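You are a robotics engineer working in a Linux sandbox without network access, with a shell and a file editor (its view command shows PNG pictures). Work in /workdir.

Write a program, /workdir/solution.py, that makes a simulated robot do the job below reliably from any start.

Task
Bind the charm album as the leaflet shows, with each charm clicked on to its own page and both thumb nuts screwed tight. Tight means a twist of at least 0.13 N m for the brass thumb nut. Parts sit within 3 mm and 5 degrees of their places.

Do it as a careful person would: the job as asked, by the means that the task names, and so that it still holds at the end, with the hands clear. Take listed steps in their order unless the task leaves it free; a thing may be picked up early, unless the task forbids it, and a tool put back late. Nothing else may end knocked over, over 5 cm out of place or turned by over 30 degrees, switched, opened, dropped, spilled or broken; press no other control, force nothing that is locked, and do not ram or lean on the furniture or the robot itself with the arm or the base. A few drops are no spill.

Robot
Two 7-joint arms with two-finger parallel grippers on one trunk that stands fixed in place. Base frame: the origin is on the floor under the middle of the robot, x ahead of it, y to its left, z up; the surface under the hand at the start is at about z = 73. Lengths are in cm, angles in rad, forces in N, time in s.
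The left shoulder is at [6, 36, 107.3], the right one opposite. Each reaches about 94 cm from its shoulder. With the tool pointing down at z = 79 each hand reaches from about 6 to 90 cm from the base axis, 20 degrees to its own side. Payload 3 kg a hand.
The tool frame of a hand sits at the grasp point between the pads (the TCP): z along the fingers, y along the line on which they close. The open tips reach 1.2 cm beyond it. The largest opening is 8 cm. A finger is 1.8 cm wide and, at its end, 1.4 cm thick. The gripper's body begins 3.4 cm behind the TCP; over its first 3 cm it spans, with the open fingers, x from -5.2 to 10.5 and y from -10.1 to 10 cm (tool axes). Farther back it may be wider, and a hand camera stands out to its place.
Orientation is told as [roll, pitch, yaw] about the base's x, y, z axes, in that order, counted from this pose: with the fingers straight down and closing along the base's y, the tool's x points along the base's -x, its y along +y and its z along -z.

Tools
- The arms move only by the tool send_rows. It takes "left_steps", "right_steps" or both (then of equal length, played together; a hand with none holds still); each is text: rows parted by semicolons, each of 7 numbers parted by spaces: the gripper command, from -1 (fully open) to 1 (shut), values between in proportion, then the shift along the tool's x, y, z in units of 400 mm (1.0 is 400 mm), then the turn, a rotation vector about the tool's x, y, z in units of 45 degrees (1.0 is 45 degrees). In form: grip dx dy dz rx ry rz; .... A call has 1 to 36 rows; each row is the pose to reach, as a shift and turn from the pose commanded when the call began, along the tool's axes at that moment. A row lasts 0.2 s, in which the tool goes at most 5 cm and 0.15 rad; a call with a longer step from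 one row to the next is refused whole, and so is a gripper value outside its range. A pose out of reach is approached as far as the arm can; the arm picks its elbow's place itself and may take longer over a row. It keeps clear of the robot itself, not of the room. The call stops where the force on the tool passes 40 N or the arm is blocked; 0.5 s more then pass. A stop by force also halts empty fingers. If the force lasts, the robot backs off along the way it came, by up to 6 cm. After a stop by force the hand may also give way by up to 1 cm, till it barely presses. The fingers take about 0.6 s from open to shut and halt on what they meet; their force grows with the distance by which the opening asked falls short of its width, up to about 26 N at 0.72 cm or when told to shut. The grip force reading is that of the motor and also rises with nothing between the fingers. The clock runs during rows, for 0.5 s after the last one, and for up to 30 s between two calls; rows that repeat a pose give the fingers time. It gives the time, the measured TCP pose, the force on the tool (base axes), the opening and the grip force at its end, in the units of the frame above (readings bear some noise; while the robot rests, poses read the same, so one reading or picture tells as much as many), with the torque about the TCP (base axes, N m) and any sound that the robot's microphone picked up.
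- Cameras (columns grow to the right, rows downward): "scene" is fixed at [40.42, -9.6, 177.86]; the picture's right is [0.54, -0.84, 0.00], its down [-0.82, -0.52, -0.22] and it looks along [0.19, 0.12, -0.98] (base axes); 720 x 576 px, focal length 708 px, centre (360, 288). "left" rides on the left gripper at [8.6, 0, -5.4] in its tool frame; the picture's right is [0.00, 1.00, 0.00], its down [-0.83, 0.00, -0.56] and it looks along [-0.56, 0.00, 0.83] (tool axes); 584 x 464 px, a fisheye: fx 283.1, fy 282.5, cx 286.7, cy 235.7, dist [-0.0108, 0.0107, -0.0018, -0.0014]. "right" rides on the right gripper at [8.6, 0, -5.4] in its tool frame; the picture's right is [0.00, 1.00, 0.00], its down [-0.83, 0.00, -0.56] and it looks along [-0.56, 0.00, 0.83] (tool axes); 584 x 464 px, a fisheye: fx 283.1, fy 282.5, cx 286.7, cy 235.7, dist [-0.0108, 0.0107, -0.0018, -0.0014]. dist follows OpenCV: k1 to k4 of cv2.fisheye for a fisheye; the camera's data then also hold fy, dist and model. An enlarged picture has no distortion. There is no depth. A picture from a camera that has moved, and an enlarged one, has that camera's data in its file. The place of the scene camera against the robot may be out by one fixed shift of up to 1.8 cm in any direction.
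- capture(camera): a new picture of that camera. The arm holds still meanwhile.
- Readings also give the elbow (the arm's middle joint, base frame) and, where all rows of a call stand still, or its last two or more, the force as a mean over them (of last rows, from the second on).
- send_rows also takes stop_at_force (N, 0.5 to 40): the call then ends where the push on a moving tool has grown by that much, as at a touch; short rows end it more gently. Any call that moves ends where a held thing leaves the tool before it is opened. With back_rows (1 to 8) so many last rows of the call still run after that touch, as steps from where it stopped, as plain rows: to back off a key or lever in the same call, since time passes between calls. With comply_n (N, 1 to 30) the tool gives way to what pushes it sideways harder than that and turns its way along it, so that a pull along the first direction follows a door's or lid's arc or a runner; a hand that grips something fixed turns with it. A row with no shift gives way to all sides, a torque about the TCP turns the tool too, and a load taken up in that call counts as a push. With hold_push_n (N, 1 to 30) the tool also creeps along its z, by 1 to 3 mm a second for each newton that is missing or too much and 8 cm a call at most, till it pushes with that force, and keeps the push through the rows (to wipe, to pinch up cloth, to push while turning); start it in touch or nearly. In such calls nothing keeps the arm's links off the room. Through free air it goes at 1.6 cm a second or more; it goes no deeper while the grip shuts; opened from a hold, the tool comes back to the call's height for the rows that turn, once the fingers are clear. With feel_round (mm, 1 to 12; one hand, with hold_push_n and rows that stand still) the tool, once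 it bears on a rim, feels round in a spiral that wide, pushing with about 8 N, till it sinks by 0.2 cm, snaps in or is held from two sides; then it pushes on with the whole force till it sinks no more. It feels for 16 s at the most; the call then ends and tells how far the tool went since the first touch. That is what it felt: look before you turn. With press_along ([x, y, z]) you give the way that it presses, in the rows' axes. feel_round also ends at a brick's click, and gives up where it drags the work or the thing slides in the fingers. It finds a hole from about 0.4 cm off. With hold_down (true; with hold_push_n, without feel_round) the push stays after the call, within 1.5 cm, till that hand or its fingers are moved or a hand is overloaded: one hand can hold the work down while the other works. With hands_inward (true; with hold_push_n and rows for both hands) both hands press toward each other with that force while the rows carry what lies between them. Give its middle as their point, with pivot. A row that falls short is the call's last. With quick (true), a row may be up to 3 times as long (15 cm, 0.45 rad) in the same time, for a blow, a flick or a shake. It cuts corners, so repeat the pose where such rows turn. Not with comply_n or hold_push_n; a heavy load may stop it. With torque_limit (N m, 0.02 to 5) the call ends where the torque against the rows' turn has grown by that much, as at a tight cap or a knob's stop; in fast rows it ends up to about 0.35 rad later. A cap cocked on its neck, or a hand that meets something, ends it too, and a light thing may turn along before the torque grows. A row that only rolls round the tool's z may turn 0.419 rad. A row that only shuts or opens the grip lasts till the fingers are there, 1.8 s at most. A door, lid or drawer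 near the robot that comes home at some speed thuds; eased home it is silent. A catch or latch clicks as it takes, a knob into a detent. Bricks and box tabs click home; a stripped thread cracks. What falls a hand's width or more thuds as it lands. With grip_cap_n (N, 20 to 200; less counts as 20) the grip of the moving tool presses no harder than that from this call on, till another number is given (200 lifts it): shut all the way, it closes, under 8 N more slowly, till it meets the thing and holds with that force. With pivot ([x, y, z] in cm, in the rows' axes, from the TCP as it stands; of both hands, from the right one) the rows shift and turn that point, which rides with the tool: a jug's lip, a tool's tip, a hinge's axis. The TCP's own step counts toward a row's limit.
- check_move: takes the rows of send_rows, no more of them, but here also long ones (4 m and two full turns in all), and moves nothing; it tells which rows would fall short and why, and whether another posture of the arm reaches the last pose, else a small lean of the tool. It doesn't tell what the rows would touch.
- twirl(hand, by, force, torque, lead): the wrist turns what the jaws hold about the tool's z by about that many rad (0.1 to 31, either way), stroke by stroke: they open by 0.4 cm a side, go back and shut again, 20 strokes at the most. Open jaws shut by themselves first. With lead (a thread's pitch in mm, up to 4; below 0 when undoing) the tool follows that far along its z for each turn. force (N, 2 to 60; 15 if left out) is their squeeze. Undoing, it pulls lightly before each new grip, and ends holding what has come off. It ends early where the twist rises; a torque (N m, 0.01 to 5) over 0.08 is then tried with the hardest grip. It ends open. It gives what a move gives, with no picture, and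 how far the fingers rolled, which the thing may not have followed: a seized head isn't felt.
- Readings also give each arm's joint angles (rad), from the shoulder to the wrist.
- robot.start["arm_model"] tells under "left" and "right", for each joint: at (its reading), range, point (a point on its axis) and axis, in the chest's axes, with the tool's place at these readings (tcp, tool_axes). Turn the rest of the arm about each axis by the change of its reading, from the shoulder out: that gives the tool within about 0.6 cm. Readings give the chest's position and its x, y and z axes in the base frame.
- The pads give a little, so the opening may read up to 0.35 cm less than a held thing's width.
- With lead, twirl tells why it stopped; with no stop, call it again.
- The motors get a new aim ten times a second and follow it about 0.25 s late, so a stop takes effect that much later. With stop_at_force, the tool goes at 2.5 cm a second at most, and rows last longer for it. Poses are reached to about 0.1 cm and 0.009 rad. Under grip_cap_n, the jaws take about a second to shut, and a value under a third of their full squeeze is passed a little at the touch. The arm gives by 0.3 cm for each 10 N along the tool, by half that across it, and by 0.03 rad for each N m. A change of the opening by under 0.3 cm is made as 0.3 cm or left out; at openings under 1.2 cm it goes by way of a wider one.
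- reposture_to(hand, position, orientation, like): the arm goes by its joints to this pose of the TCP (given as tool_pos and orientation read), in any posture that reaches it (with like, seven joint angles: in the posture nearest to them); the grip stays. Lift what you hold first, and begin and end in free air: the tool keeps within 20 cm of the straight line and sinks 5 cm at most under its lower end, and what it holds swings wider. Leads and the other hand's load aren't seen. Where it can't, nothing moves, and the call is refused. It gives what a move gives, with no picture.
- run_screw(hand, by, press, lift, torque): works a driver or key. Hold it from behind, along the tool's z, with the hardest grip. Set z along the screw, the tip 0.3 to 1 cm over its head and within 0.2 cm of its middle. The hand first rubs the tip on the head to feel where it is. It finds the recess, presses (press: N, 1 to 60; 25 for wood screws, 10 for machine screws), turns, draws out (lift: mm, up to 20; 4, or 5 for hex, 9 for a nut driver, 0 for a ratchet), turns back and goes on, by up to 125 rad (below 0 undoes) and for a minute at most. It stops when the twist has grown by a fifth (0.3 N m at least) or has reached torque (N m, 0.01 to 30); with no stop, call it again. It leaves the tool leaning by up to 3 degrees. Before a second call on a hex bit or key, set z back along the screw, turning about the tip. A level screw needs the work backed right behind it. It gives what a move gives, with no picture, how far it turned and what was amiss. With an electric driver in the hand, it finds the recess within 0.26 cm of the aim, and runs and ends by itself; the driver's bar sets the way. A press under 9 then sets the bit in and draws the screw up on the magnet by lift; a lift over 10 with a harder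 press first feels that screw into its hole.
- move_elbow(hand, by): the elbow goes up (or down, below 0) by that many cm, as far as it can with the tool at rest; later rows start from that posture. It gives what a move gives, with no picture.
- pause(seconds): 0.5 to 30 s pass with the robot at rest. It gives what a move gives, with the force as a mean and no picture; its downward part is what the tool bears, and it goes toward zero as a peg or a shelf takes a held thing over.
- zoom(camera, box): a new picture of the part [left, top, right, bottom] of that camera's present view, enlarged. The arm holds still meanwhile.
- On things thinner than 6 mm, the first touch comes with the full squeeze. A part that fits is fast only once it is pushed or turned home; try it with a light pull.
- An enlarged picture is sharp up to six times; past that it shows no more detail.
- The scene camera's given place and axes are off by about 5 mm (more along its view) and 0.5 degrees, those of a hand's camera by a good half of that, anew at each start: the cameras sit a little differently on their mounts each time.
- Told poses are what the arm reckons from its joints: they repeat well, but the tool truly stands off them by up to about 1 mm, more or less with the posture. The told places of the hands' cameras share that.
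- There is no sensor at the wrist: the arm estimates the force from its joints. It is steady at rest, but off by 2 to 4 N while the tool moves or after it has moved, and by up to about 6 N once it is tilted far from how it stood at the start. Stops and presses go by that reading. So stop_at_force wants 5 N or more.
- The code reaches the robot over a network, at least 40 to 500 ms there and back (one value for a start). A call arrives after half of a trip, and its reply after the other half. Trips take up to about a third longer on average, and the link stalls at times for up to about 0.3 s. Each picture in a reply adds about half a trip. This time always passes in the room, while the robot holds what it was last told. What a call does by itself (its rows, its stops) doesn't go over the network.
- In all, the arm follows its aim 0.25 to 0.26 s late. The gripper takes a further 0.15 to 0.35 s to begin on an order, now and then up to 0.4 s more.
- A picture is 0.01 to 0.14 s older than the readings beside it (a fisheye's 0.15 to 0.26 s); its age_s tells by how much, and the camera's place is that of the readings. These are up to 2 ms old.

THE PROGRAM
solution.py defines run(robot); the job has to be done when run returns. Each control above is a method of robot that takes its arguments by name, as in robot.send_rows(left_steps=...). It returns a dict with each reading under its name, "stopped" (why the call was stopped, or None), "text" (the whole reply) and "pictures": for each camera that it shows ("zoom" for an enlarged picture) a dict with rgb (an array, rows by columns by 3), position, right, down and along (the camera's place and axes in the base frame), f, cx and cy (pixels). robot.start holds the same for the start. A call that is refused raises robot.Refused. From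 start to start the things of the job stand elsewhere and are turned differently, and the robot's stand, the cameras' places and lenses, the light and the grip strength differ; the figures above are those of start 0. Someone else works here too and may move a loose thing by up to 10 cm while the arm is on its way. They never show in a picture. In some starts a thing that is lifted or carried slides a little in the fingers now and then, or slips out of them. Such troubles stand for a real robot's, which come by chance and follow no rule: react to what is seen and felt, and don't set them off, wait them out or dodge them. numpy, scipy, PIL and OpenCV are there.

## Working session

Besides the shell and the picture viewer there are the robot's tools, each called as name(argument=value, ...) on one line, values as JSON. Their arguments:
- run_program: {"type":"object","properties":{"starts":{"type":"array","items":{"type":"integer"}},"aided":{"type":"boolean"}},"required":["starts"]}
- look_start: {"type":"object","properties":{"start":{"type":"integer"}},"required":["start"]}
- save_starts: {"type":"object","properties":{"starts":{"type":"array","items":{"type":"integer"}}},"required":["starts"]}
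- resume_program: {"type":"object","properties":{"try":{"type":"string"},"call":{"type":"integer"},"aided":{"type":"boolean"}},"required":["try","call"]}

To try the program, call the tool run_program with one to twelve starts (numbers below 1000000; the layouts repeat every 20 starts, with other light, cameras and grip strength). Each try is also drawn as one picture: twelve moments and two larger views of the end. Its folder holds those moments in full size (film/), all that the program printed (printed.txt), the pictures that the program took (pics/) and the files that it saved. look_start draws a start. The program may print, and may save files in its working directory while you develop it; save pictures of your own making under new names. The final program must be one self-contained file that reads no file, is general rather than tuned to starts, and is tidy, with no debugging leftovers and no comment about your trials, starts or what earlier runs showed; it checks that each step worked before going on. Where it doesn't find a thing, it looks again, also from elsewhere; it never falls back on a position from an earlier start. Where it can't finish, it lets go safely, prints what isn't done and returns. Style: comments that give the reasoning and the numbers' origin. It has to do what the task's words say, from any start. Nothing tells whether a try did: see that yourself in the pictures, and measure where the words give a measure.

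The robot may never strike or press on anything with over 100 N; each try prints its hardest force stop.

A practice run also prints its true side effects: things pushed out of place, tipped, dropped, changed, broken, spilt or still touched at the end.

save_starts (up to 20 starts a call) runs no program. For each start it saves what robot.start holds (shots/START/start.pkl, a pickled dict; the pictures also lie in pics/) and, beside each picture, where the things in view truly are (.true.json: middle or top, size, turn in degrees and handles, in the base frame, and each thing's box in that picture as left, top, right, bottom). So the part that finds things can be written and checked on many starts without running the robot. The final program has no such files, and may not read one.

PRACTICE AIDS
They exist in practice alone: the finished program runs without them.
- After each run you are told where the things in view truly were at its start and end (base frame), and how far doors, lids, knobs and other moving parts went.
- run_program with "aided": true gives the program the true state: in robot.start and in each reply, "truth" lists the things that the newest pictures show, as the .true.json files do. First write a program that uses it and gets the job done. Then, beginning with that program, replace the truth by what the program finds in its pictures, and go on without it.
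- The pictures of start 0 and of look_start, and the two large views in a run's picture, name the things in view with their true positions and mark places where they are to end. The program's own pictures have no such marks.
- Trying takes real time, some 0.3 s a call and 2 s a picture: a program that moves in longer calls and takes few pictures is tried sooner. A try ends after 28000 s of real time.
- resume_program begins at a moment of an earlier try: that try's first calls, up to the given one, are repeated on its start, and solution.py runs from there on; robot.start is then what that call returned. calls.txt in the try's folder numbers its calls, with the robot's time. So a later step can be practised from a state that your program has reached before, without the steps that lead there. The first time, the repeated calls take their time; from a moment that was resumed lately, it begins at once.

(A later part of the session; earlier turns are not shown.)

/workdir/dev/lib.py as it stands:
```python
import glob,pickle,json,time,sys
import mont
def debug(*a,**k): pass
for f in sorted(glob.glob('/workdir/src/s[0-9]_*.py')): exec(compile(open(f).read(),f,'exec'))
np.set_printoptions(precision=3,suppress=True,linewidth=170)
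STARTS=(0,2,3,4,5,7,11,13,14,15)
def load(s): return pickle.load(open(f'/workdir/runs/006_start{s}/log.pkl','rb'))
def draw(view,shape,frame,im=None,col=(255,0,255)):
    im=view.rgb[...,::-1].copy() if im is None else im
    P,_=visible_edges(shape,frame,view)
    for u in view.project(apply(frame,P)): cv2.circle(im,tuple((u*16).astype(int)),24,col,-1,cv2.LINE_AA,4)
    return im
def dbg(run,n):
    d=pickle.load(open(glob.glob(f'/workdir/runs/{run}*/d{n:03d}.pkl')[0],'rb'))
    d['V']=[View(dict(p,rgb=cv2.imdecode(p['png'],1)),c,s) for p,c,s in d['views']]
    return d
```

```bash
cd /workdir && cat src/s8_*.py | head -330
```

```text
# --------------------------------------------------------------------------- the job

# Six ways round, each followed by its opposite, so that the loose back cover is not walked to one side.
AROUND = at_height(polar(1, (0, 180, 60, 240, 120, 300)))
# The posts' pitch as measured, in cm.
PITCH = 0.075
# Twists in N m. The pads slip on a nut at about 0.18, and the reading is off by up to 0.04. So a nut is run
# down to less than that, cinched till the pads slip, and proved with a little more than the 0.13 asked.
RUN_DOWN, CINCH, PROOF = 0.15, 0.25, 0.14
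# Jaws 0.45 cm clear of a nut also clear the other post; a TCP 0.9 cm over its middle keeps the tips off the page.
NUT_OPENING, NUT_BITE = 2 * NUT.radius + 0.9, 0.9
TRIES = 12


class Job(Arms):
    """Takes the parts one by one and binds them."""

    upset = False

    # ----- taking and laying down

    def plan(self, part):
        return plans(part, self.hands, self.bench.seat(part), self.bench.terrain(without=[part]))

    def choose(self, parts):
        """Of parts that are alike: the one in hand or mislaid, else one that the album will wall in, or an easy one."""
        def cost(part):
            if part.held or part.last is not None and part.frame is None:
                return -100.0
            if part.frame is None:
                return 200.0
            ease = next((grasp.cost for grasp in self.plan(part)), 100.0)
            haste = 30 * (part.last is not None) + 15 * self.is_walled_in(part, len(LEAVES))
            return ease + min(12.0, apart(part.frame, self.bench.album)[0]) - haste

        loose = [part for part in parts if not part.bound]
        return loose[0] if len(loose) == 1 else min(loose, key=cost)

    def approach(self, part):
        """Brings a hand over a part, checks that it lies as thought, and gives the grasp for it."""
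        for _ in range(5):
            options = self.plan(part)
            if not options or len(part.failed) > 2:
                self.make_room(part)
                continue
            grasp, planned = options[0], part.frame
            grasp.hand.opening = min(OPEN, grasp.width + 2 * grasp.spare)
            self.travel(grasp.hand, raised(grasp.tool, 3.5))
            sighted = self.sight(grasp.hand, part)
            if not (sighted or self.inspect(part)):
                self.seek(part)
            part.frame = alike(part.shape, part.frame, planned)
            if np.less(apart(planned, part.frame), (0.4, 6)).all():
                grasp = grasp._replace(tool=part.frame @ inv(planned) @ grasp.tool)
                if not sighted:
                    self.travel(grasp.hand, raised(grasp.tool, 3.5))
                return grasp
        raise Trouble(f"the {part.name} can't be measured well enough")

    def take(self, part):
        """Picks a part up, and gives the hand that holds it."""
        for hand in self.hands:
            if hand.part:
                self.lay_down(hand)
        if part.frame is None or part.rough and not self.inspect(part):
            self.seek(part)
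        grasp = self.approach(part)
        hand, aside = grasp.hand, pose(way_out(part, grasp, self.bench))
        debug("grasp", part.name, hand.side, grasp.cost, grasp.width, grasp.spare, hand.wrist(grasp.tool), tilt(grasp.tool), grasp.load[:3, 3], aside[:3, 3])
        hand.move(raised(grasp.tool, 1.3), step=1.2)
        hand.touch(grasp.tool, step=0.45)
        if hand.tool[2, 3] > grasp.tool[2, 3] + 0.25:
            part.failed.append(grasp.tool)
            for other in self.bench.loose():
                other.rough |= norm((other.frame - part.frame)[:2, 3]) < other.shape.radius + part.shape.radius + 2
            raise Trouble(f"the fingers met something beside the {part.name}")
        hand.part, hand.load, hand.width = part, grasp.load, grasp.width
        part.frame, part.held, part.balked = None, True, 0
        hand.move(aside @ hand.tool, aside @ raised(hand.tool, 2.5), step=1.0, grip=SHUT)
        if not hand.holds():
            part.failed.append(grasp.tool)
        hand.check_grip()
        self.weigh_up(hand)
        return hand

    def hand_with(self, part):
        return next((hand for hand in self.hands if hand.part is part), None) or self.take(part)

    def let_go(self, hand, frame):
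        part, hand.part = hand.part, None
        part.frame, part.held = frame, False
        self.rise(hand, grip=min(OPEN, max(hand.width, hand.gap) + 2 * RELEASE))

    def lay_down(self, hand):
        """Lays the held part on a free spot of the board, if it can on one from which it goes straight on."""
        part, bench = hand.part, self.bench
        options = list(islice(resting_places(part, hand, bench), 0, 60, 5))
        if not options:
            raise Trouble(f"there is no room to lay the {part.name} down")
        now, later = bench.terrain(), bench.terrain(more=[bench.stack_solid(len(LEAVES))])

        def serves(option):
            lying = copy(part)
            lying.frame = option[1]
            return any(direct_plans(lying, bench.seat(part), now, grasps(lying, self.hands, later)[:30]))

        tool, frame = next(filter(serves, options), options[0])
        debug("lay down", part.name, apply(inv(bench.board), frame[:3, 3]), tilt(tool @ hand.load))
        self.travel(hand, raised(tool, 1.5))
        hand.touch(tool, step=0.45)
        part.rough, part.last = not (is_flat(hand.tool @ hand.load) and hand.holds()), frame[:3, 3]
        self.let_go(hand, frame)

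    def turn_over(self, giver):
        """Passes a part that is held the wrong way up to the other hand, face to face, and gives that hand."""
        part, board = giver.part, self.bench.board
        taker = next(hand for hand in self.hands if hand is not giver)
        # Both tools lie level, rolled by 45 degrees so that their jaws cross; each then needs 10 cm under it.
        lying = -45 * giver.sign, (-giver.sign * np.pi / 2, 0, 0)
        self.travel(giver, tool_pose((board[0, 3] - 10, 0, board[2, 3] + 14), *lying))
        self.weigh_up(giver)
        frame = giver.tool @ giver.load
        # A nut is narrower than a finger, so round it the two hands' tips can't pass each other.
        depth = max(1.0, 2 * TIP + 0.1 - giver.load[2, 3]) if part.shape is NUT else 1.0
        tool = tool_pose(frame[:3, 3] + depth * giver.tool[:3, 2], 45 * taker.sign, np.negative(lying[1]))
        width = 2 * np.abs(part.shape.solid @ frame[:3, :3].T @ tool[:3, 1]).max()
        taker.opening = width + 1.4
        self.travel(taker, tool @ pose((0, 0, -6)))
        try:
            taker.move(tool @ pose((0, 0, -1.5)), step=1.5)
            taker.touch(tool)
            debug("meet", change(tool, taker.tool), width, view=taker.look(frame[:3, 3], 3.0), shape=part.shape, frame=frame)
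            taker.move(taker.tool, grip=SHUT)
            taker.part, taker.load, taker.width = part, inv(taker.tool) @ frame, width
        finally:
            leaver = giver if taker.holds() else taker
            debug("met", taker.gap, taker.reply[taker.side + "_wrist_force"], taker.holds())
            leaver.part = None
            leaver.move(leaver.tool @ pose((0, 0, -8)), step=2.0, grip=width + 1.4)
        if leaver is taker:
            raise Trouble(f"the {taker.side} hand gets no hold of the {part.name}")
        self.weigh_up(taker)
        return taker

    def shove(self, part, hand, start, stop, end):
        """Pushes a part along with the shut fingertips, and finds it again."""
        debug("shove", part.name, hand.side, apply(inv(self.bench.board), [start[:3, 3], stop[:3, 3]]), hand.wrist(start))
        hand.opening = SHUT
        self.travel(hand, raised(start, 2.5))
        hand.touch(start, stop, step=0.45)
        part.lose(end)
        self.rise(hand, 1.0)
        self.seek(part)

    def make_room(self, part):
        """For a part that no hand gets at: pushes it into the open, or moves the neighbour that bars the way."""
        bench = self.bench
        part.failed.clear()
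        options = shoves(part, self.hands, bench)
        if options:
            # Each time another way is tried.
            part.shoved += 1
            return self.shove(part, *options[5 * (part.shoved - 1) % len(options)])
        others = sorted((other for other in bench.loose() if other is not part),
                        key=lambda other: (other.shape is PAGE, apart(other.frame, part.frame)[0]))
        for other in others:
            if (apart(other.frame, part.frame)[0] < 12 and self.plan(other)
                    and grasps(part, self.hands, bench.terrain(without=[part, other]))):
                return self.lay_down(self.take(other))
        # It may be no part at all but a piece of the leaflet, so the search starts afresh.
        bench.doubted.append(part.frame[:3, 3])
        part.lose(None)
        raise Trouble(f"no hand can get at the {part.name}")

    def is_walled_in(self, part, level):
        """Whether no hand could get at a part, or at a nut upright, once the album has that many leaves."""
        if part.frame is None or apart(part.frame, self.bench.album)[0] > 16:
            return False
        terrain = self.bench.terrain([part] + self.bench.pages[:level], [self.bench.stack_solid(level)])
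        return not any(part.shape is not NUT or is_flat(grasp.tool) for grasp in grasps(part, self.hands, terrain))

    def regain(self):
        """After a mishap: lifts the hands clear, and notes what has left the jaws or sits wrongly in them."""
        for hand in self.hands:
            place = hand.part and (hand.tool @ hand.load)[:3, 3]
            # The jaws are set first: left shut on a nut that is on its thread, they would lift the album.
            self.rise(hand, 2.0 if hand.reply["stopped"] else 0.0, grip=hand.opening)
            if hand.part and not hand.holds():
                hand.move(raised(hand.tool, 1.0))
                if hand.gap < 0.2:
                    hand.part.lose(place)
                    hand.part = None
                elif not hand.holds():
                    hand.width = hand.gap
                    self.lay_down(hand)

    def persist(self, step, *arguments, tries=None):
        """Tries a step till it has worked, and gathers up after each mishap."""
        for hand in self.hands:
            hand.beyond.clear()
        for _ in range(tries or TRIES):
            try:
                if self.upset:
                    self.regain()
                    self.upset = False
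                return step(*arguments)
            except Trouble as trouble:
                print(f"Trying again: {trouble}.")
                last, self.upset = trouble, True
        raise last

    # ----- putting parts on the album

    def way_in(self, hand):
        """The tool's pose with the held part on its seat, and how far over that it has to stop."""
        bench, part = self.bench, hand.part
        way = placing(part, hand, hand.load, hand.width, bench.seat(part), bench.terrain())
        if way is None or part.balked > 2:
            self.lay_down(hand)
            raise Trouble(f"the {part.name} has to be taken anew to go on the album")
        return way[1:]

    def peck(self, hand, tool, end, enough):
        """Lowers the held part to end cm over its seat; it counts as on once it is under enough.

        Where it lands on a tip, it lifts and tries round about, 0.15 cm aside, which is what the pointed
        tips forgive. Where it catches on the ledge, it is rocked to and fro under a light push.
        """
        def height():
            hand.check_grip()
            return hand.tool[2, 3] - tool[2, 3]

        level = entry(hand.part)
        for aim in [tool] + [pose(0.15 * way) @ tool for way in AROUND]:
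            above = raised(aim, level + 0.25)
            hand.touch(raised(hand.tool, max(0.0, level + 0.25 - height())), above, above, raised(aim, end))
            debug("peck", (aim - tool)[:2, 3], (hand.tool - aim)[:2, 3], height(), level, end, hand.reply[hand.side + "_wrist_force"])
            if height() < max(enough, level - 0.5):
                break
        # The arm gives 0.05 cm for each newton, so these depths push with 4 to 10 N.
        for sway, depth in ((0.2, 0.2), (0.3, 0.35), (0.3, 0.5)):
            if enough <= height() < level - 0.5:
                low = raised(aim, height() - depth)
                hand.move(low, *[pose(sway * way) @ low for way in AROUND], low, step=0.25, stop_at_force=25)
                debug("rock", sway, (hand.tool - low)[:3, 3], height(), hand.reply["stopped"] and hand.reply["stopped"][:20], hand.reply[hand.side + "_wrist_force"])
                hand.touch(raised(aim, end))
                debug("rocked", height())
        if height() >= enough:
            raise Trouble(f"the {hand.part.name} doesn't go on")

    def set_on(self, hand):
        """Brings the held part down over its posts or its pin."""
        part = hand.part
        part.balked += 1
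        self.find_seat(hand, self.way_in(hand)[0])
        self.travel(hand, raised(self.way_in(hand)[0], entry(part) + 1.0))
        self.weigh_up(hand)
        tool, short = self.way_in(hand)
        if np.greater(apart(hand.tool, raised(tool, entry(part) + 1.0)), (0.5, 4)).any():
            self.travel(hand, raised(tool, entry(part) + 1.0))
        if len(part.shape.holes) > 1:
            self.peck(hand, tool, short + 0.05, short + 0.3)
        else:
            self.peck(hand, tool, -0.4, entry(part) / 2)
        # The hand may also have come down because the part gave way between the pads.
        self.weigh_up(hand)
        seat, frame = raised(self.bench.seat(part), short), hand.tool @ hand.load
        if apart(seat, frame)[0] > 0.6 or tilt(frame) > 7:
            raise Trouble(f"the {part.name} has shifted in the fingers")

    def is_seated(self, hand, part):
        """Looks at a part's seat. If it isn't well on it, notes where it is instead, or that it is lost."""
        seat = self.bench.seat(part)
        hole = pose((part.shape.holes[0, 0], 0, 0))
        for count in (1, 2):
            views = self.looks(hand, apply(seat, part.shape.solid), hand.tool, count, margin=1.5)
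            frame, share = fit_seated(part, seat, views)
            debug("seated", part.name, share, change(seat @ hole, frame @ hole), view=views, shape=part.shape, frame=frame)
            if share > 0.5 and apart(seat @ hole, frame @ hole)[0] < 0.45 and twisted(part.shape, seat, frame) < 4.5:
                # One picture tells height and tilt less well than the stack's own measures do.
                part.frame = levelled(frame, seat[2, 3])
                return True
        if share > 0.5:
            part.frame = frame
        else:
            part.lose(seat[:3, 3])
        return False

    @staticmethod
    def push_home(hand):
        """Pushes down till a charm snaps, which takes 12 to 22 N.

        The arm passes a stop by some 4 N, and must stay under the 40 N at which it backs off by itself
        and would pull the charm off again.
        """
        for push in (19, 27):
            if "snap" not in hand.sounds:
                stopped = hand.move(raised(hand.tool, -push / 14), step=0.15, stop_at_force=push)
                debug("push", push, str(stopped)[:18], hand.sounds, hand.tool[:3, 3], hand.reply[hand.side + "_wrist_force"])
                if not stopped:
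                    hand.move(raised(hand.tool, push / 14 - 0.25), step=0.5)

    def tap_down(self, hand, part):
        """Presses with the shut fingertips on a charm, or between the posts on a strip or a page that hangs there."""
        seat, terrain = self.bench.seat(part), self.bench.terrain(without=[part])
        top = apply(seat, (part.shape.holes[0, 0], 0, part.shape.thick / 2))
        tools = [tool_pose(top + UP * TIP, heading(seat) + side) for side in ((0, 180) if part.page else (90, -90))]
        tool = min(tools, key=lambda tool: (not hand.reaches(tool), strain(hand, tool)))
        hand.opening = SHUT
        self.travel(hand, raised(tool, entry(part) + 0.5))
        hand.touch(raised(tool, max(0.0, terrain.body_lift(tool))), step=0.45)
        if part.page:
            self.push_home(hand)
        self.rise(hand)

    def thread(self, parts):
        """Puts a strip or a page over both posts."""
        part = self.choose(parts)
        # One that slipped out over the posts may have slid down them.
        fell = part.frame is None and not part.held and part.last is not None
        if fell and norm((part.last - self.bench.seat(part)[:3, 3])[:2]) < 1.5:
            hand = self.nearest(tool_pose(part.last))
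        else:
            hand = self.hand_with(part)
            self.set_on(hand)
            self.let_go(hand, self.bench.seat(part))
        for _ in range(3):
            if self.is_seated(hand, part):
```

```bash
cd /workdir && cat src/s8_*.py | tail -n +331; cat exp/dbg.py; cat log.sh mk.sh
```

```text
                part.bound = True
                return
            if part.frame is None:
                self.seek(part)
                break
            self.tap_down(hand, part)
        raise Trouble(f"the {part.name} isn't down on the album")

    def click(self, charm):
        """Presses a charm on to its page's pin till it snaps; the charm under that page bears the push."""
        hand = self.hand_with(charm)
        # Held askew by over 11 degrees it is laid down and taken anew before it is turned over.
        if hand.load[2, 2] > 0.98:
            hand = self.turn_over(hand)
        hand.sounds.clear()
        self.set_on(hand)
        self.push_home(hand)
        self.let_go(hand, self.bench.seat(charm))
        if "snap" not in hand.sounds:
            # It may have slid up the pads till the fingers themselves bore the push.
            self.tap_down(hand, charm)
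        if "snap" not in hand.sounds:
            raise Trouble(f"the {charm.name} doesn't click")
        charm.bound = self.is_seated(hand, charm) or charm.frame is not None
        if "pop" in hand.sounds or not charm.bound:
            charm.bound = False
            raise Trouble(f"the {charm.name} has come off again")

    def start_nut(self, nut, down):
        """Sets a nut on its post, and gives the hand that is round it."""
        hand = self.hand_with(nut)
        self.set_on(hand)
        seat, tight = self.bench.seat(nut), self.bench.album @ down
        if (hand.tool @ hand.load)[2, 3] > seat[2, 3] - 0.2:
            hand.part, nut.held, nut.frame = None, False, seat
            return hand
        # Its faces look alike, but from one of them it slides over the thread without taking it.
        # It is gripped anew by its upper half, which leaves the lower to the other hand.
        hand.move(raised(hand.tool, tight[2, 3] + TIP + 0.1 - hand.tool[2, 3]), grip=NUT_OPENING)
        hand.load, nut.balked = inv(hand.tool) @ tight, 0
        hand.move(raised(hand.tool, 2.0), step=1.0, grip=SHUT)
        hand.check_grip()
        self.turn_over(hand)
        raise Trouble(f"the {nut.name} had to be turned over")

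    @staticmethod
    def twirl(hand, nut, tight, by, torque):
        """Turns the nut at the jaws by that many rad at most. Says whether it met that twist."""
        # The strokes let the hand wander by a millimetre, so it is set on the nut's axis again.
        over = pose(nut.frame[:3, 3] + UP * NUT_BITE, hand.tool[:3, :3])
        if hand.opening != SHUT or apart(hand.tool, over)[0] > 0.25:
            hand.move(over, step=0.3, grip=NUT_OPENING, stop_at_force=7)
        hand.opening = NUT_OPENING
        stopped = hand.note(hand.ask("twirl", hand=hand.side, by=by, force=15, torque=torque, lead=10 * PITCH))
        sunk = hand.reply["fingers rolled"] * PITCH / (2 * np.pi)
        nut.frame = raised(tight, max(0.0, nut.frame[2, 3] - tight[2, 3] - sunk))
        debug("twirl", torque, stopped, hand.reply["fingers rolled"], hand.reply["strokes"], (hand.tool - nut.frame)[:3, 3], hand.gap, hand.sounds)
        return "torque asked" in str(stopped)

    def run_down(self, hand, nut, tight):
        """Turns a nut down, some 40 rad, and says whether a fresh short turn then proves it tight."""
        for _ in range(12):
            # A weak grip may slip before the twist is met, so it also goes on once the nut should be down.
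            if self.twirl(hand, nut, tight, 5.2, RUN_DOWN) or apart(nut.frame, tight)[0] < 0.01:
                self.twirl(hand, nut, tight, 1.2, CINCH)
                if self.twirl(hand, nut, tight, 1.0, PROOF):
                    return True
        return False

    def screw(self, nuts, foot):
        """Sets a nut on the post at that foot and turns it down tight. One that is on it is never pulled."""
        bench = self.bench
        for nut in nuts:
            nut.seat = nut.seat if nut.bound else nut_seat(foot)
        top, down = bench.album @ nut_seat(foot), pose((*foot, STACK + NUT.thick / 2))
        nut = next((nut for nut in nuts if nut.frame is not None and apart(nut.frame, top)[0] < 0.9), None)
        if nut:
            tool = tool_pose(nut.frame[:3, 3] + UP * NUT_BITE, heading(bench.album) + 90)
            hand = self.nearest(tool)
            hand.opening = NUT_OPENING
            self.travel(hand, raised(tool, 2.0))
        else:
            nut = self.choose(nuts)
            hand = self.start_nut(nut, down)
        tight = bench.album @ down
        reached = self.run_down(hand, nut, tight)
        self.rise(hand, grip=NUT_OPENING)
        views = self.looks(hand, nut.solid(), hand.tool, 2, margin=1.2)
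        frame, share = locate(NUT, views, [raised(tight, z) for z in np.arange(-0.2, 1.0, 0.1)],
                              grid(span(0.3, 0.1), span(0.3, 0.1), [0]), LEVEL * (1, 1, 3, 10, 10, 1), guess=nut.frame)
        debug("nut", share, change(tight, frame), view=views, shape=NUT, frame=frame)
        if share > 0.45:
            nut.frame = frame
        elif not reached:
            nut.lose(top[:3, 3])
            self.seek(nut)
        # The pictures give its height to 0.1 cm, and half of its way down the thread is 0.25.
        nut.bound = reached and nut.frame[2, 3] < tight[2, 3] + 0.25
        if not nut.bound:
            raise Trouble(f"the {nut.name} isn't tight on the album")

    # ----- the whole

    def move_aside(self, part):
        if part.held or part.frame is None or apart(part.frame, self.bench.album)[0] < 16:
            self.lay_down(self.hand_with(part))

    def bind_album(self):
        bench = self.bench
        self.survey()
        for part in sorted((part for part in bench.loose() if part.rough), key=lambda part: part.frame[1, 3]):
            self.persist(self.inspect, part)
        for level, part in [*enumerate(bench.charms, 1), *((len(LEAVES), part) for part in bench.nuts + bench.strips)]:
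            # Such a strip is simply used first. If a part can't be moved now, it may be once others are gone.
            if self.is_walled_in(part, level) and not (part.shape is STRIP and self.plan(part)):
                with suppress(Trouble):
                    self.persist(self.move_aside, part, tries=3)
        for level, (page, charm) in enumerate(zip(bench.pages, bench.charms)):
            debug("leaf", level, job=self)
            for strip in bench.strips:
                strip.seat = strip.seat if strip.bound else strip_seat(level)
            self.persist(self.thread, bench.strips)
            self.persist(self.thread, [page])
            self.persist(self.click, charm)
        for foot in PAGE.holes[:2]:
            debug("nut", foot, job=self)
            self.persist(self.screw, bench.nuts, foot)

    def clear_hands(self):
        """Lays down what a hand still holds, at worst right under it, and takes both hands away from the work."""
        for hand in self.hands:
            if hand.part:
                with suppress(Trouble):
                    self.lay_down(hand)
            if hand.part:
                hand.touch(raised(hand.tool, self.bench.board[2, 3] + TABLE_Z - hand.tool[2, 3]), step=0.45)
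                self.let_go(hand, hand.tool @ hand.load)
            if hand.is_out():
                self.travel(hand, hand.home)


def run(robot):
    job = Job(robot)
    try:
        job.bind_album()
    except Trouble as trouble:
        print(f"Giving up: {trouble}.")
    if job.bench.board is not None:
        try:
            job.persist(job.clear_hands)
        except Trouble as trouble:
            print(f"The hands are not clear: {trouble}.")
    left = [part.name for part in job.bench.parts if not part.bound]
    print("Not done: " + ", ".join(left) + "." if left else "The album is bound and both nuts are tight.")

import pickle
np.set_printoptions(precision=2,suppress=True,linewidth=170)
_N=[0]; _T=[0.0]; LIMIT=1500; TRIES=6
_note=Hand.note
def _noted(self,reply):
    _T[0]=reply['time']
    if _T[0]>LIMIT: raise SystemExit('dev time limit')
    return _note(self,reply)
Hand.note=_noted
def change(a,b): return untwist(inv(a)@b)*(1,1,1,57.3,57.3,57.3)
def debug(*a,view=None,shape=None,frame=None,job=None,**extra):
    tag='    '
    if job is not None:
        b=job.bench
        pickle.dump(dict(board=b.board,album=b.album,leaflet=b.leaflet,parts=[{k:v for k,v in vars(p).items() if k not in('shape','page')} for p in b.parts],hands=[dict(mount=h.mount,opening=h.opening,beyond=h.beyond) for h in job.hands]),open('state_%04d.pkl'%_T[0],'wb'))
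    if view is not None:
        ims=[]; vs=view if isinstance(view,list) else [view]
        for v in vs:
            im=v.rgb[...,::-1].copy()
            if shape is not None and frame is not None:
                P,_=visible_edges(shape,frame,v)
                for u in v.project(apply(frame,P)): cv2.circle(im,tuple(int(x) for x in u*16),20,(255,0,255),-1,cv2.LINE_AA,4)
            ims.append(im)
        _N[0]+=1; tag='d%03d'%_N[0]
        hh=max(i.shape[0] for i in ims)
        cv2.imwrite(tag+'_'+a[0]+'.jpg',np.hstack([np.pad(i,((0,hh-i.shape[0]),(0,0),(0,0))) for i in ims]))
        pickle.dump(dict(views=[(dict(v.picture,rgb=None,png=cv2.imencode('.jpg',v.rgb,[1,97])[1]),v.camera,v.screens) for v in vs],frame=frame,args=a,**extra),open(tag+'.pkl','wb'))
    print('%4d'%_T[0],tag,*[round(float(x),2) if isinstance(x,(float,np.floating)) else np.array(x) if isinstance(x,(tuple,list)) else x for x in a])

#!/bin/sh
# brief log: only the unusual
for d in runs/$1_*; do echo "== $d"; grep -v -E " held | sight | seat | seated | grasp |unwound|found .*True$|push 19 stopped.*snap|leaf|TRUTH|twirl 0.1.* None|calibrated" $d/printed.txt | awk '!/peck \[0\. 0\.\]/' | cut -c1-150; done
#!/bin/sh
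# usage: mk.sh [extra files]  -> solution.py
cat src/s[0-9]_*.py "$@" > solution.py && python3 -c "import ast;ast.parse(open('solution.py').read())"
```

```bash
cd /workdir && ./log.sh 029; cat dev/mock.py | head -220; ls dev shots | head -80
```

```text
== runs/029_start101
  40      board [56.01 -7.98 74.71] -89.96 True
  40      found spine strip 1.19 [-40.6  -10.84   0.23] 20.25 0.94 False
  58 d001 inspected spine strip 1.0 0.94 18.18
 221      rock 0.2 [-0.02 -0.01 -0.03] 3.24 None [ 1.1  0.8 -0.9]
 224      rocked 0.8
 237 d033 inspected purple flower 0.23 0.0 77.04
 244 d034 seek purple flower
 244      found purple flower 1.07 [ 6.53 10.65 -0.77] 4.87 1.0 False
 251 d035 inspected purple flower 0.57 0.98 0.0
 397      rock 0.2 [-0.06 -0.03 -0.01] 1.9 None [ 0.7 -0.5 -0.8]
 400      rocked 0.05
 527      peck [0.15 0.  ] [-0.04 -0.04] 1.27 1.15 0.59 [ 0.5  0.9 -2.1]
 529      peck [-0.15  0.  ] [ 0.03 -0.02] 0.61 1.15 0.59 [1.7 0.8 0.2]
 562      nut [-5.3 -2. ]
 594 d101 nut 0.71 [-0.08 -0.    0.52 -0.23 -0.11  0.32]
 594      nut [-5.3  2. ]
 628 d107 nut 0.82 [-0.04  0.02  0.56  0.06  0.02 -0.72]
The album is bound and both nuts are tight.
== runs/029_start103
  41      board [71.17  2.01 74.75] -90.02 True
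  41      found spine strip 1.18 [-11.04 -18.57  -0.9 ] 19.76 0.94 False
  65 d001 inspected spine strip 1.0 0.94 22.86
  81      lay down red cog [ 0.  -9.5 -0.2] 0.71
 107      lay down thumb nut [  6.   -12.5   -0.05] 0.14
 238      rock 0.2 [-0.05  0.01 -0.01] 4.11 None [-0.4 -0.7 -1.3]
 241      rocked 0.86
 270      rock 0.2 [ 0.02 -0.03 -0.01] 3.31 None [-0.1 -0.2 -2.1]
 273      rocked 0.65
 371      rock 0.2 [-0.01  0.01 -0.06] 2.19 None [-0.6 -0.5 -0.5]
 373      rocked 0.73
 461      rock 0.2 [-0.02 -0.01  0.05] 1.13 None [ 1.  -0.8  1.3]
 463      rocked 0.31
 522      rock 0.2 [0.   0.   0.17] 0.93 None [ 1.1 -0.9  2. ]
 524      rocked 0.05
 593      nut [-5.3 -2. ]
 624 d101 nut 0.79 [-0.05 -0.06  0.59 -0.17  0.09  0.37]
 624      nut [-5.3  2. ]
 657 d107 nut 0.76 [-0.01  0.01  0.43  0.07  0.04  0.96]
The album is bound and both nuts are tight.
== runs/029_start108
  39      board [60.97 -7.94 74.73] -89.87 True
  56      lay down thumb nut [ 0.   -9.5  -0.05] 0.28
 185      rock 0.2 [-0.06 -0.   -0.04] 4.08 None [ 0.9 -0.6  0.3]
 188      rocked 0.88
 510      nut [-5.3 -2. ]
 541 d098 nut 0.83 [-0.03  0.01  0.56 -0.08 -0.16 -1.  ]
 541      nut [-5.3  2. ]
 579 d104 nut 0.8 [ 0.02  0.    0.52 -0.2   0.04  0.14]
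The album is bound and both nuts are tight.
== runs/029_start109
  47      board [65.96 -2.91 74.74] -90.06 True
  47      found thumb nut 1.08 [26.19 14.72 -0.92] 87.58 0.04 False
  47      found spine strip 1.12 [-18.64 -18.4   -0.72] 40.99 0.75 False
  65 d001 inspected thumb nut 0.94 0.95 89.87
  77 d002 inspected spine strip 0.97 0.85 40.85
 147      rock 0.2 [-0.   -0.01  0.05] 4.42 None [ 0.5 -0.3 -0.1]
 150      rocked 1.69
Trying again: the spine strip is not in the left hand as it should be.
 223 d023 seek spine strip
 223      found spine strip 0.8 [-21.1   -3.73   0.99] 1.0 1.0 False
 231 d024 inspected spine strip 0.94 0.87 0.94
 376      rock 0.2 [-0.11 -0.06  0.02] 3.01 None [-0.1 -2.4  0.6]
 379      rocked 0.01
 486      rock 0.2 [-0.02 -0.01  0.1 ] 1.96 None [-0.2 -1.2  0.9]
 489      rocked 0.0
 671      nut [-5.3 -2. ]
 716 d104 nut 0.79 [ 0.07 -0.04  0.5   0.04 -0.07  0.04]
 716      nut [-5.3  2. ]
 733      lay down thumb nut [  2.   -14.    -0.05] 29.97
Trying again: the thumb nut has to be taken anew to go on the album.
 753 d107 inspected thumb nut 0.84 0.92 0.0
 798 d114 meet [-0.    0.01 -0.06  0.33 -0.2  -0.32] 1.77
 801      met 1.62 [ 1.4 -0.2  0.9] True
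Trying again: the thumb nut had to be turned over.
 846 d119 nut 0.81 [-0.01 -0.03  0.5   0.16 -0.19 -0.79]
The album is bound and both nuts are tight.
== runs/029_start112
  38      board [ 56.02 -13.01  74.75] -90.1 True
 137      push 19 stopped in row 9 ( [] [ 56.03 -15.42  77.29] [1.8 0.8 2.2]
 140      push 27 stopped in row 13  ['snap'] [ 56.11 -15.4   77.15] [1.2 1.3 4.9]
 200      peck [0.15 0.  ] [-0.03 -0.05] 4.47 4.45 0.69 [0.  1.3 0.4]
 204      peck [-0.15  0.  ] [-0.02  0.03] 0.66 4.45 0.69 [-1.8  0.9  1. ]
 264      rock 0.2 [ 0.02 -0.03 -0.04] 2.95 None [-1.2  1.2  0.7]
 267      rocked 0.09
 300      rock 0.2 [ 0.03 -0.    0.  ] 2.21 None [-0.6  0.   0.6]
 302      rocked 0.52
 446      short left [-0.25  0.08  0.3   0.4  -0.11  0.  ] [-0.36  0.26 -0.09  2.19  0.04  0.7  -0.48] 46.93 [-0.   19.36]
 457 d080 inspected black page 0.97 0.63 0.29
 495 d087 inspected red cog 0.83 0.98 0.0
 521      nut [-5.3 -2. ]
 551 d098 nut 0.84 [-0.05 -0.    0.59 -0.11  0.01 -0.  ]
 551      nut [-5.3  2. ]
 582 d104 nut 0.83 [-0.04 -0.04  0.56 -0.06 -0.26  0.8 ]
The album is bound and both nuts are tight.
== runs/029_start307
  38      board [60.98 -2.93 74.72] -89.95 True
  38      found spine strip 1.09 [-24.56 -18.52  -0.77] 38.58 0.78 False
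  57 d001 inspected spine strip 0.94 0.85 38.43
  74      lay down thumb nut [ 4.   -9.5  -0.05] 0.13
Trying again: the blue page is not in the right hand as it should be.
 128 d012 seek blue page
 128      found blue page 0.95 [15.    4.88 -0.17] 4.32 1.0 False
 135 d013 inspected blue page 0.9 0.72 13.71
Trying again: no hand can get at the blue page.
 161 d014 seek blue page
 161      found blue page 0.55 [14.9   4.73  0.14] 6.23 0.99 False
 169 d015 inspected blue page 0.93 0.72 13.63
Trying again: no hand can get at the blue page.
 196 d016 seek blue page
 196      found blue page 0.57 [14.88  4.76  0.05] 6.02 0.99 False
 203 d017 inspected blue page 0.9 0.72 13.69
Trying again: no hand can get at the blue page.
 230 d018 seek blue page
 230      found blue page 0.56 [14.91  4.74  0.15] 6.01 0.99 False
 238 d019 inspected blue page 0.92 0.7 13.64
Trying again: no hand can get at the blue page.
 264 d020 seek blue page
 264      found blue page 0.56 [14.88  4.78  0.05] 6.34 0.99 False
 272 d021 inspected blue page 0.53 0.69 24.82
Trying again: no hand can get at the blue page.
Giving up: no hand can get at the blue page.
Not done: blue page, yellow page, green page, pink page, black page, thumb nut, thumb nut, gold ring, purple flower, white hexagon, teal sun, red cog,
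"""Kinematic mock with a painter's renderer, for logic tests only."""
from p1 import *
import lib,os,traceback
RGB={'wood':(196,160,112),'brass':(205,160,60),'purple':(130,95,165),'white':(235,235,232),'teal':(60,150,150),'red':(165,40,35),'blue':(75,125,185),'yellow':(225,180,50),'green':(105,145,70),'pink':(235,165,170),'black':(58,55,52)}
GREY=(120,126,132)
class Mock:
    class Refused(Exception): pass
    def __init__(s,n,seed=0,slip=0.0,slide=0.0,tele=False,frames=None):
        s.start=pickle.load(open(f'/workdir/shots/{n}/start.pkl','rb')); s.w=bench_from(truth(n),n); s.rng=np.random.default_rng(seed)
        for p,f in zip(s.w.parts,pickle.load(open('frames.pkl','rb')).get(n,[])):
            f=upright(f) if p.shape is NUT else f
            if p.page and tilt(f)>70: f=f if f[:2,2]@(f-s.w.board)[:2,3]>0 else f@turn('x',180)
            elif p.page: f=upright(f)
            if p.shape is not PAGE: p.frame=f if tilt(f)>5 else levelled(f,s.w.floor(f[:3,3])+p.shape.thick/2)
        for p in s.w.parts:
            if p.frame is None:
                while True:
                    f=s.w.board@pose((s.rng.uniform(-36,36),s.rng.uniform(-14,10),BOARD_Z+p.shape.thick/2)); t=s.w.terrain()
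                    if t.sunk(apply(f,at_height(polar(3.5,np.arange(0,360,15)))),t.wide)<0 and t.sunk(apply(f,STILL),t.wide)<0: p.frame=f; break
        if os.environ.get('FLIP'):
            for p in s.w.charms*(os.environ['FLIP']=='1')+s.w.nuts[:1]:
                if tilt(p.frame)<5: p.frame=p.frame@turn('x',180)
        s.H={h:Hand(s,h) for h in('left','right')}; s.t=0; s.slip,s.slide,s.tele=slip,slide,tele; s.events=[]; s.calls=0; s.ter=None; s.heard=None
        for h in s.H.values(): h.gap=8.; h.turned=0
    def ev(s,*a): s.events.append(a); print('      MOCK',round(s.t),*a)
    def terrain(s):
        if s.ter is None:
            s.ter=s.w.terrain(); s.ter.thin=cv2.erode(s.ter.heights,np.ones((3,3),np.uint8))
            full=s.w.fixtures; s.w.fixtures=lambda:full()[:-2]; s.ter.low=cv2.erode(s.w.terrain().heights,np.ones((3,3),np.uint8)); del s.w.fixtures
        return s.ter
    def reply(s,stopped=None,**k):
        r=dict(time=s.t,stopped=stopped,text='',**k)
        if s.heard: r['heard']=s.heard; s.heard=None
        for n,h in s.H.items():
            r[n+'_tool_pos']=list(h.tool[:3,3]); r[n+'_orientation']=list(Rotation.from_matrix((h.tool@DOWN)[:3,:3]).as_euler('xyz')); r[n+'_finger_gap']=h.gap
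            r[n+'_joint angles']=[0]*6+[np.radians(h.sign*h.wrist(h.tool.copy())[1]-45)]; r[n+'_wrist_force']=[0,0,0]
        return r
    def on_posts(s,p,f):
        q=apply(inv(s.w.album)@f,at_height(p.shape.holes[:2]))[:,:2]
        return max(norm(PAGE.holes[:2]-x,axis=1).min() for x in q)
    def drop(s,h,wild=False):
        p=h.part; f=h.tool@h.load; h.part=None; w=s.w; low=apply(f,p.shape.solid)[:,2].min()-w.album[2,3]
        if getattr(p,'snapped',False): p.frame=f; p.bound=True
        elif p.page is None and s.on_posts(p,f)<.2 and low<POST_HEIGHT+.1:
            p.frame=levelled(f,f[2,3] if p.shape is NUT and f[2,2]>0 else w.album[2,3]+w.stack()+p.shape.thick/2)@turn('x',180*(p.shape is NUT and f[2,2]<0)); p.bound=p.shape is not NUT
        else:
            if wild: f=pose((*s.rng.normal(0,1.2,2),0))@f@turn('z',s.rng.normal(0,25))
            back=(p.page is not None or p.shape is NUT) and (f[2,2]<0 or wild and s.rng.random()<.4)
            f=levelled(f,0)@turn('x',180*back); t=s.terrain()
            for k in range(60):
                c=t.cells(apply(f,p.shape.solid)); z=t.heights[c[:,0],c[:,1]]
                if z.max()-np.percentile(z,35)<.05: break
                f=pose((*s.rng.normal(0,.2+k/20,2),0))@f
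            p.frame=raised(f,z.max()+p.shape.thick/2)
            if not wild and low+w.album[2,3]-z.max()>1: s.ev('HIGH DROP',p.name)
        s.ter=None; return p
    def jaws(s,h,gap):
        if h.part:
            if gap>h.gap+.1: s.drop(h); h.gap=gap
            return
        if gap<h.gap:
            for o in s.H.values():
                if o.part and norm((o.tool@o.load-h.tool)[:3,3])<1.5:
                    h.part=o.part; h.load=inv(h.tool)@o.tool@o.load; o.part=None; h.gap=np.ptp(apply(h.load,h.part.shape.solid)[:,1])-.2; s.ev('handover',h.load[:3,3].round(2),h.load[2,2].round(2)); return
            for p in s.w.parts:
                if p.frame is None: continue
                q=apply(inv(h.tool),p.solid()); m=(abs(q[:,0])<.9)&(q[:,2]<1.2)&(q[:,2]>-.6)&(abs(q[:,1])<h.gap/2+.1)
                if m.sum()>2 and np.ptp(q[m,1])>max(gap,.5):
                    if p.bound: s.ev('TOOK BOUND',p.name); p.bound=False
                    h.part=p; h.load=pose((0,-(q[m,1].max()+q[m,1].min())/2,0))@inv(h.tool)@p.frame; h.gap=np.ptp(q[m,1])-.08; p.frame=None; s.ter=None; return
        h.gap=gap
    def blocked(s,h,tool):
        t=s.terrain()
        d=max(t.sunk(apply(tool,finger_skin(h.gap+.1)),t.thin),t.sunk(apply(tool,skin(tuple(BODY),.8)),t.thin),t.sunk(apply(tool,skin(tuple(finger_roots(round(h.gap,1))),.4)),t.thin))
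        if d>.05: return 'hand'
        if h.part:
            p=h.part; f=tool@h.load; P=apply(f,p.shape.solid); low=P[:,2].min()-s.w.album[2,3]
            if p.page and p.page.frame is not None and norm((f-p.page.frame@p.seat)[:2,3])<.13:
                return 'seat' if f[2,3]<(p.page.frame@p.seat)[2,3] else None
            e=9 if p.page else s.on_posts(p,f)
            if e<.5:
                if low<POST_HEIGHT and e>.12: return 'tips'
                if p.shape is NUT and f[2,2]>0: return 'seat' if low<POST_HEIGHT-NUT_ENTRY else None
                return 'seat' if low<s.w.stack() else None
            if t.sunk(P,t.thin)>.02: return 'part'
    def send_rows(s,left_steps=None,right_steps=None,stop_at_force=None):
        h=s.H['left' if left_steps else 'right']; rows=np.array([r.split() for r in (left_steps or right_steps).split(';')],float); s.calls+=1
        assert len(rows)<=36 and abs(rows[:,0]).max()<=1.0001
        T=[h.tool]+[h.tool@twist(r[1:]*np.repeat([40,np.pi/4],3)) for r in rows]; s.t+=.75
        for a,b in zip(T,T[1:]):
            d,an=apart(a,b)
            if d>5.001 or np.radians(an)>.1501: raise s.Refused(f'long row {d} {an}')
        for r,a,b in zip(rows,T,T[1:]):
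            s.t+=.2; g=(1-r[0])*4
            if abs(g-h.gap)>.05 and not(h.part and g<h.gap): s.jaws(h,g); s.t+=.6*(apart(a,b)[0]<1e-3)
            if b[2,2]>-.5: pass
            elif h.stretch(b)>72.5 or abs(h.wrist(b.copy())[1])>164: s.ev('OUT OF REACH',round(h.stretch(b),1),round(h.wrist(b.copy())[1]))
            d=apart(a,b)[0]; n=int(d/(.04 if stop_at_force else .8))+1; six=untwist(inv(a)@b); was=s.blocked(h,a)
            for k in range(1,n+1):
                t=a@twist(six*k/n); why=s.blocked(h,t)
                if why=='hand' and h.gap<.1 and not h.part and abs(t[2,3]-h.tool[2,3])<1e-3:
                    for p in s.w.loose():
                        if norm((p.frame-t)[:2,3])<p.shape.radius+2 and s.w.terrain([p]).sunk(apply(t,finger_skin(0)),s.w.terrain([p]).heights)<0:
                            f=pose((T[-1]-t)[:3,3])@levelled(p.frame,0); p.frame=raised(f,s.w.floor(f[:3,3])+p.shape.thick/2); s.ter=None; s.ev('pushed',p.name); why=s.blocked(h,t); break
                if why and not(was and t[2,3]>=h.tool[2,3]-1e-3):
                    s.t+=.5
                    if why=='seat' and h.part.page and (stop_at_force or 0)>15: h.part.snapped=True; s.heard='snap'
                    if not stop_at_force or why=='hand': s.ev('HIT',why,h.part and h.part.name,apply(inv(s.w.board),t[:3,3]).round(1),stop_at_force)
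                    return s.reply('force')
                h.tool=t
            if s.tele:
                for p in s.w.loose():
                    if norm(p.frame[:3,3]-h.tool[:3,3])<8 and s.tele:
                        f0=p.frame; p.frame=None; t=s.w.terrain()
                        for k in range(300):
                            f=levelled(pose((*polar(s.rng.uniform(5,10),[s.rng.uniform(0,360)])[0],0))@f0@turn('z',s.rng.normal(0,30)),s.w.board[2,3]+BOARD_Z+p.shape.thick/2)
                            if t.sunk(apply(f,p.shape.solid*(1.3,1.3,1))+UP*.05,t.wide)<0 and s.w.bears(p.shape,f): f0=f; break
                        p.frame=f0; s.ter=None; s.tele=False; s.ev('teleport',p.name)
            if h.part and d>.9:
                if s.rng.random()<s.slip: p=s.drop(h,True); h.gap=0; s.ev('slip',p.name,apply(inv(s.w.board),p.frame[:3,3]).round(1)); return s.reply('left the tool')
                if s.rng.random()<s.slide: h.load=twist(np.r_[s.rng.normal(0,.2),0,.1,0,s.rng.normal(0,.06),0])@h.load; s.ev('slide',h.part.name)
        return s.reply()
    def pause(s,seconds): s.t+=seconds; return s.reply()
    def twirl(s,hand,by,force,torque,lead):
        h=s.H[hand]; s.calls+=1
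        if h.part: s.drop(h)
        n=min(s.w.nuts,key=lambda n:apart(n.frame,h.tool)[0]); assert apart(n.frame,h.tool)[0]<1.3
        if s.slip and s.rng.random()<.15: h.gap=1.7; s.ev('broke off'); raise s.Refused('broke off')
        n=n; left=(n.frame[2,3]-.55-s.w.album[2,3]-s.w.stack())/.075*2*np.pi; a=min(by,left) if n.frame[2,2]>0 else by; n.frame=raised(n.frame,-a*.075/2/np.pi); s.ter=None
        h.tool=raised(h.tool,-a*lead/20/np.pi); h.gap=2.8; s.t+=3.4*a; n.bound=a<by
        return s.reply('torque asked for' if a<by else None,**{'fingers rolled':a,'strokes':4})
    def render(s,h,lens,size):
        C=h.tool@h.mount; im=np.full((size[1],size[0],3),(165,172,168),np.uint8); eye=C[:3,3]; items=[]; w=s.w
        def poly(P,col):
            if 'dist' in lens: P=np.vstack([np.linspace(a,b,8,endpoint=False) for a,b in zip(P,np.roll(P,-1,0))])
            Q=apply(inv(C),P)
            if (Q[:,2]<.3).any():
                if (Q[:,2]<.3).all(): return
                o=[]
                for a,b in zip(Q,np.roll(Q,-1,0)):
                    if a[2]>=.3: o.append(a)
                    if (a[2]-.3)*(b[2]-.3)<0: o.append(a+(b-a)*(.3-a[2])/(b[2]-a[2]))
                Q=np.array(o)
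            cv2.fillPoly(im,[np.clip(pixels(lens,Q)*16,-4e5,4e5).astype(np.int32)],tuple(int(c) for c in col),cv2.LINE_AA,4)
        def prism(f,cs,half,col,holes=(),bore=.3,back=None):
            e=apply(inv(f),eye); sg=1 if e[2]>0 else -1; col=np.array(col)
            for a,b in zip(cs,np.roll(cs,-1,0)):
                if np.cross(np.r_[b-a,0],np.r_[e[:2]-a,0])[2]<0: poly(apply(f,[(*a,-half),(*b,-half),(*b,half),(*a,half)]),col*.72)
            poly(apply(f,at_height(cs,sg*half)),back if back and sg<0 else col)
            for o in holes: poly(apply(f,at_height(o+polar(bore,np.arange(0,360,20)),sg*half)),col*.35)
        def box(f,lo,hi,col): lo,hi=np.array(lo,float),np.array(hi,float); prism(f@pose((0,0,(lo[2]+hi[2])/2)),block(lo[:2],hi[:2])[[0,2,3,1]],(hi[2]-lo[2])/2,col)
        box(w.board,(*BOARD_LOW,TABLE_Z),(*BOARD_HIGH,BOARD_Z),GREY)
        L=w.leaflet@turn('x',60); box(L,(-21.2,0,-.05),(21.2,30.3,0),(235,232,220))
        for x in(-20.2,-12.1,-4,8.1,20.3): box(L,(x-.04,0,0),(x+.04,28,.001),(90,90,90))
        for y in(.7,9.4): box(L,(-20.2,y-.04,0),(20.3,y+.04,.001),(90,90,90))
        for r in RAILS.values(): items.append((w.board[2,3]+.2,lambda r=r:[box(w.board@r,(x-.4,-2.2,-1),(x+.4,2.2,-.15),RGB['wood']) for x in(3.8,-3.8)]))
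        items.append((w.board[2,3]-.1,lambda:prism(raised(w.album,-.15),PAGE.corners,.15,(130,75,50))))
        parts=[(p,p.frame) for p in w.parts if p.frame is not None]+[(x.part,x.tool@x.load) for x in s.H.values() if x.part]
        for p,f in parts: items.append((f[2,3]+p.shape.thick/2,lambda p=p,f=f:prism(f,p.shape.corners,p.shape.thick/2,RGB[p.colour],p.shape.holes,back=p.page and RGB['wood'])))
        for o in PAGE.holes[:2]:
            for z in np.arange(.1,POST_HEIGHT,.15): items.append((w.album[2,3]+z+.1,lambda o=o,z=z:prism(w.album@pose((*o,min(z+.075,POST_HEIGHT-.075))),polar(.25 if z<6.1 else .15,np.arange(0,360,20)),.075,(250,210,110))))
        for lo,hi in finger_ends(h.gap)+finger_roots(h.gap): items.append((h.tool[2,3]-lo[2]-1.1,lambda lo=lo,hi=hi:box(h.tool,lo,hi,(35,35,38))))
        for _,f in sorted(items,key=lambda i:i[0]): f()
        im=np.clip(cv2.GaussianBlur(im,(0,0),.8)+s.rng.normal(0,2,im.shape),0,255).astype(np.uint8)
        return dict(lens,rgb=im,position=C[:3,3],right=C[:3,0],down=C[:3,1],along=C[:3,2])
    def capture(s,camera):
        h=s.H[camera]; s.t+=.3; return dict(pictures={camera:s.render(h,{k:h.lens[k] for k in('f','fy','cx','cy','dist')},(584,464))})
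    def zoom(s,camera,box):
        h=s.H[camera]; s.t+=.3; L=h.lens; l,t,r,b=box; assert r>l and b>t
        e=np.array([(x,y) for x in(l,(l+r)/2,r) for y in(t,(t+b)/2,b)],float); d=(e-(L['cx'],L['cy']))/L['f']; a=norm(d,axis=1,keepdims=True)+1e-9; q=d/a*np.tan(np.minimum(a,1.25))
        m=(q.max(0)+q.min(0))/2; f=584/np.ptp(q,axis=0).max()
        return dict(pictures={'zoom':s.render(h,dict(f=f,cx=292-f*m[0],cy=292-f*m[1]),(584,584))})
def trial(n,seed=0,verbose=True,**k):
    m=Mock(n,seed,**k); lib.Arms.calibrate=lambda self,hand,page:(setattr(page,'frame',levelled(page.frame,75.15)),True)[1]
    lib.fit_leaflet=lambda views,board:board@inv(m.w.board)@m.w.leaflet
    def dbgp(*a,view=None,shape=None,frame=None,**x):
        if verbose: print('%4d'%m.t,*[round(float(x),2) if isinstance(x,(float,np.floating)) else np.round(x,2) if isinstance(x,(tuple,np.ndarray)) else x for x in a])
        if view is not None and verbose>1:
            vs=view if isinstance(view,list) else [view]; cv2.imwrite('/tmp/m_%04d_%s.jpg'%(m.t,a[0]),np.hstack([draw(v,shape,frame) if frame is not None else v.rgb[...,::-1] for v in vs]))
    lib.debug=dbgp; lib.change=lambda a,b:untwist(inv(a)@b)*(1,1,1,57.3,57.3,57.3); t0=time.process_time()
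    try: lib.run(m)
    except Exception: traceback.print_exc(file=sys.stdout)
    if any(p.frame is not None and p.frame[2,2]<0 for p in m.w.charms): print('BACK UP')
    print('== start',n,'seed',seed,'robot time',round(m.t),'calls',m.calls,'cpu',round(time.process_time()-t0),'unbound',[p.name for p in m.w.parts if not p.bound],[e[0] for e in m.events],flush=True)
if __name__=='__main__':
    a=dict(x.split('=') for x in sys.argv[1:] if '=' in x)
    for n in [int(x) for x in sys.argv[1:] if '=' not in x]: trial(n,int(a.get('seed',0)),int(a.get('v',0)),slip=float(a.get('slip',0)),slide=float(a.get('slide',0)),tele=int(a.get('tele',0)))
dev:
c1.pkl
c1.py
c2.py
c3.py
c4.py
c5.py
c6.py
collect1.py
e18.py
e19.py
e20.py
f1.py
f2.py
found0.pkl
found11.pkl
found13.pkl
found14.pkl
found15.pkl
found2.pkl
found3.pkl
found4.pkl
found5.pkl
found7.pkl
frames.pkl
g0.py
g1.npy
g1.py
g2.py
h1.py
ho.py
i1.py
ik.py
k1.py
l1.py
leaflets.pkl
lib.py
m0.py
m1.py
mock.py
mont.py
mounts.pkl
p1.py
p2.py
r1.py
r2.py
r3.py
rp.py
rp2.py
s7_old.txt
s9.py
src_016
src_026
sub.py
t1.py
t2.py
t3.py
t4.py
t5.py
t6.py
tr.py
vis0.py
wall.py

shots:
0
1
10
100
102
104
11
113
12
13
14
15
16
17
18
```

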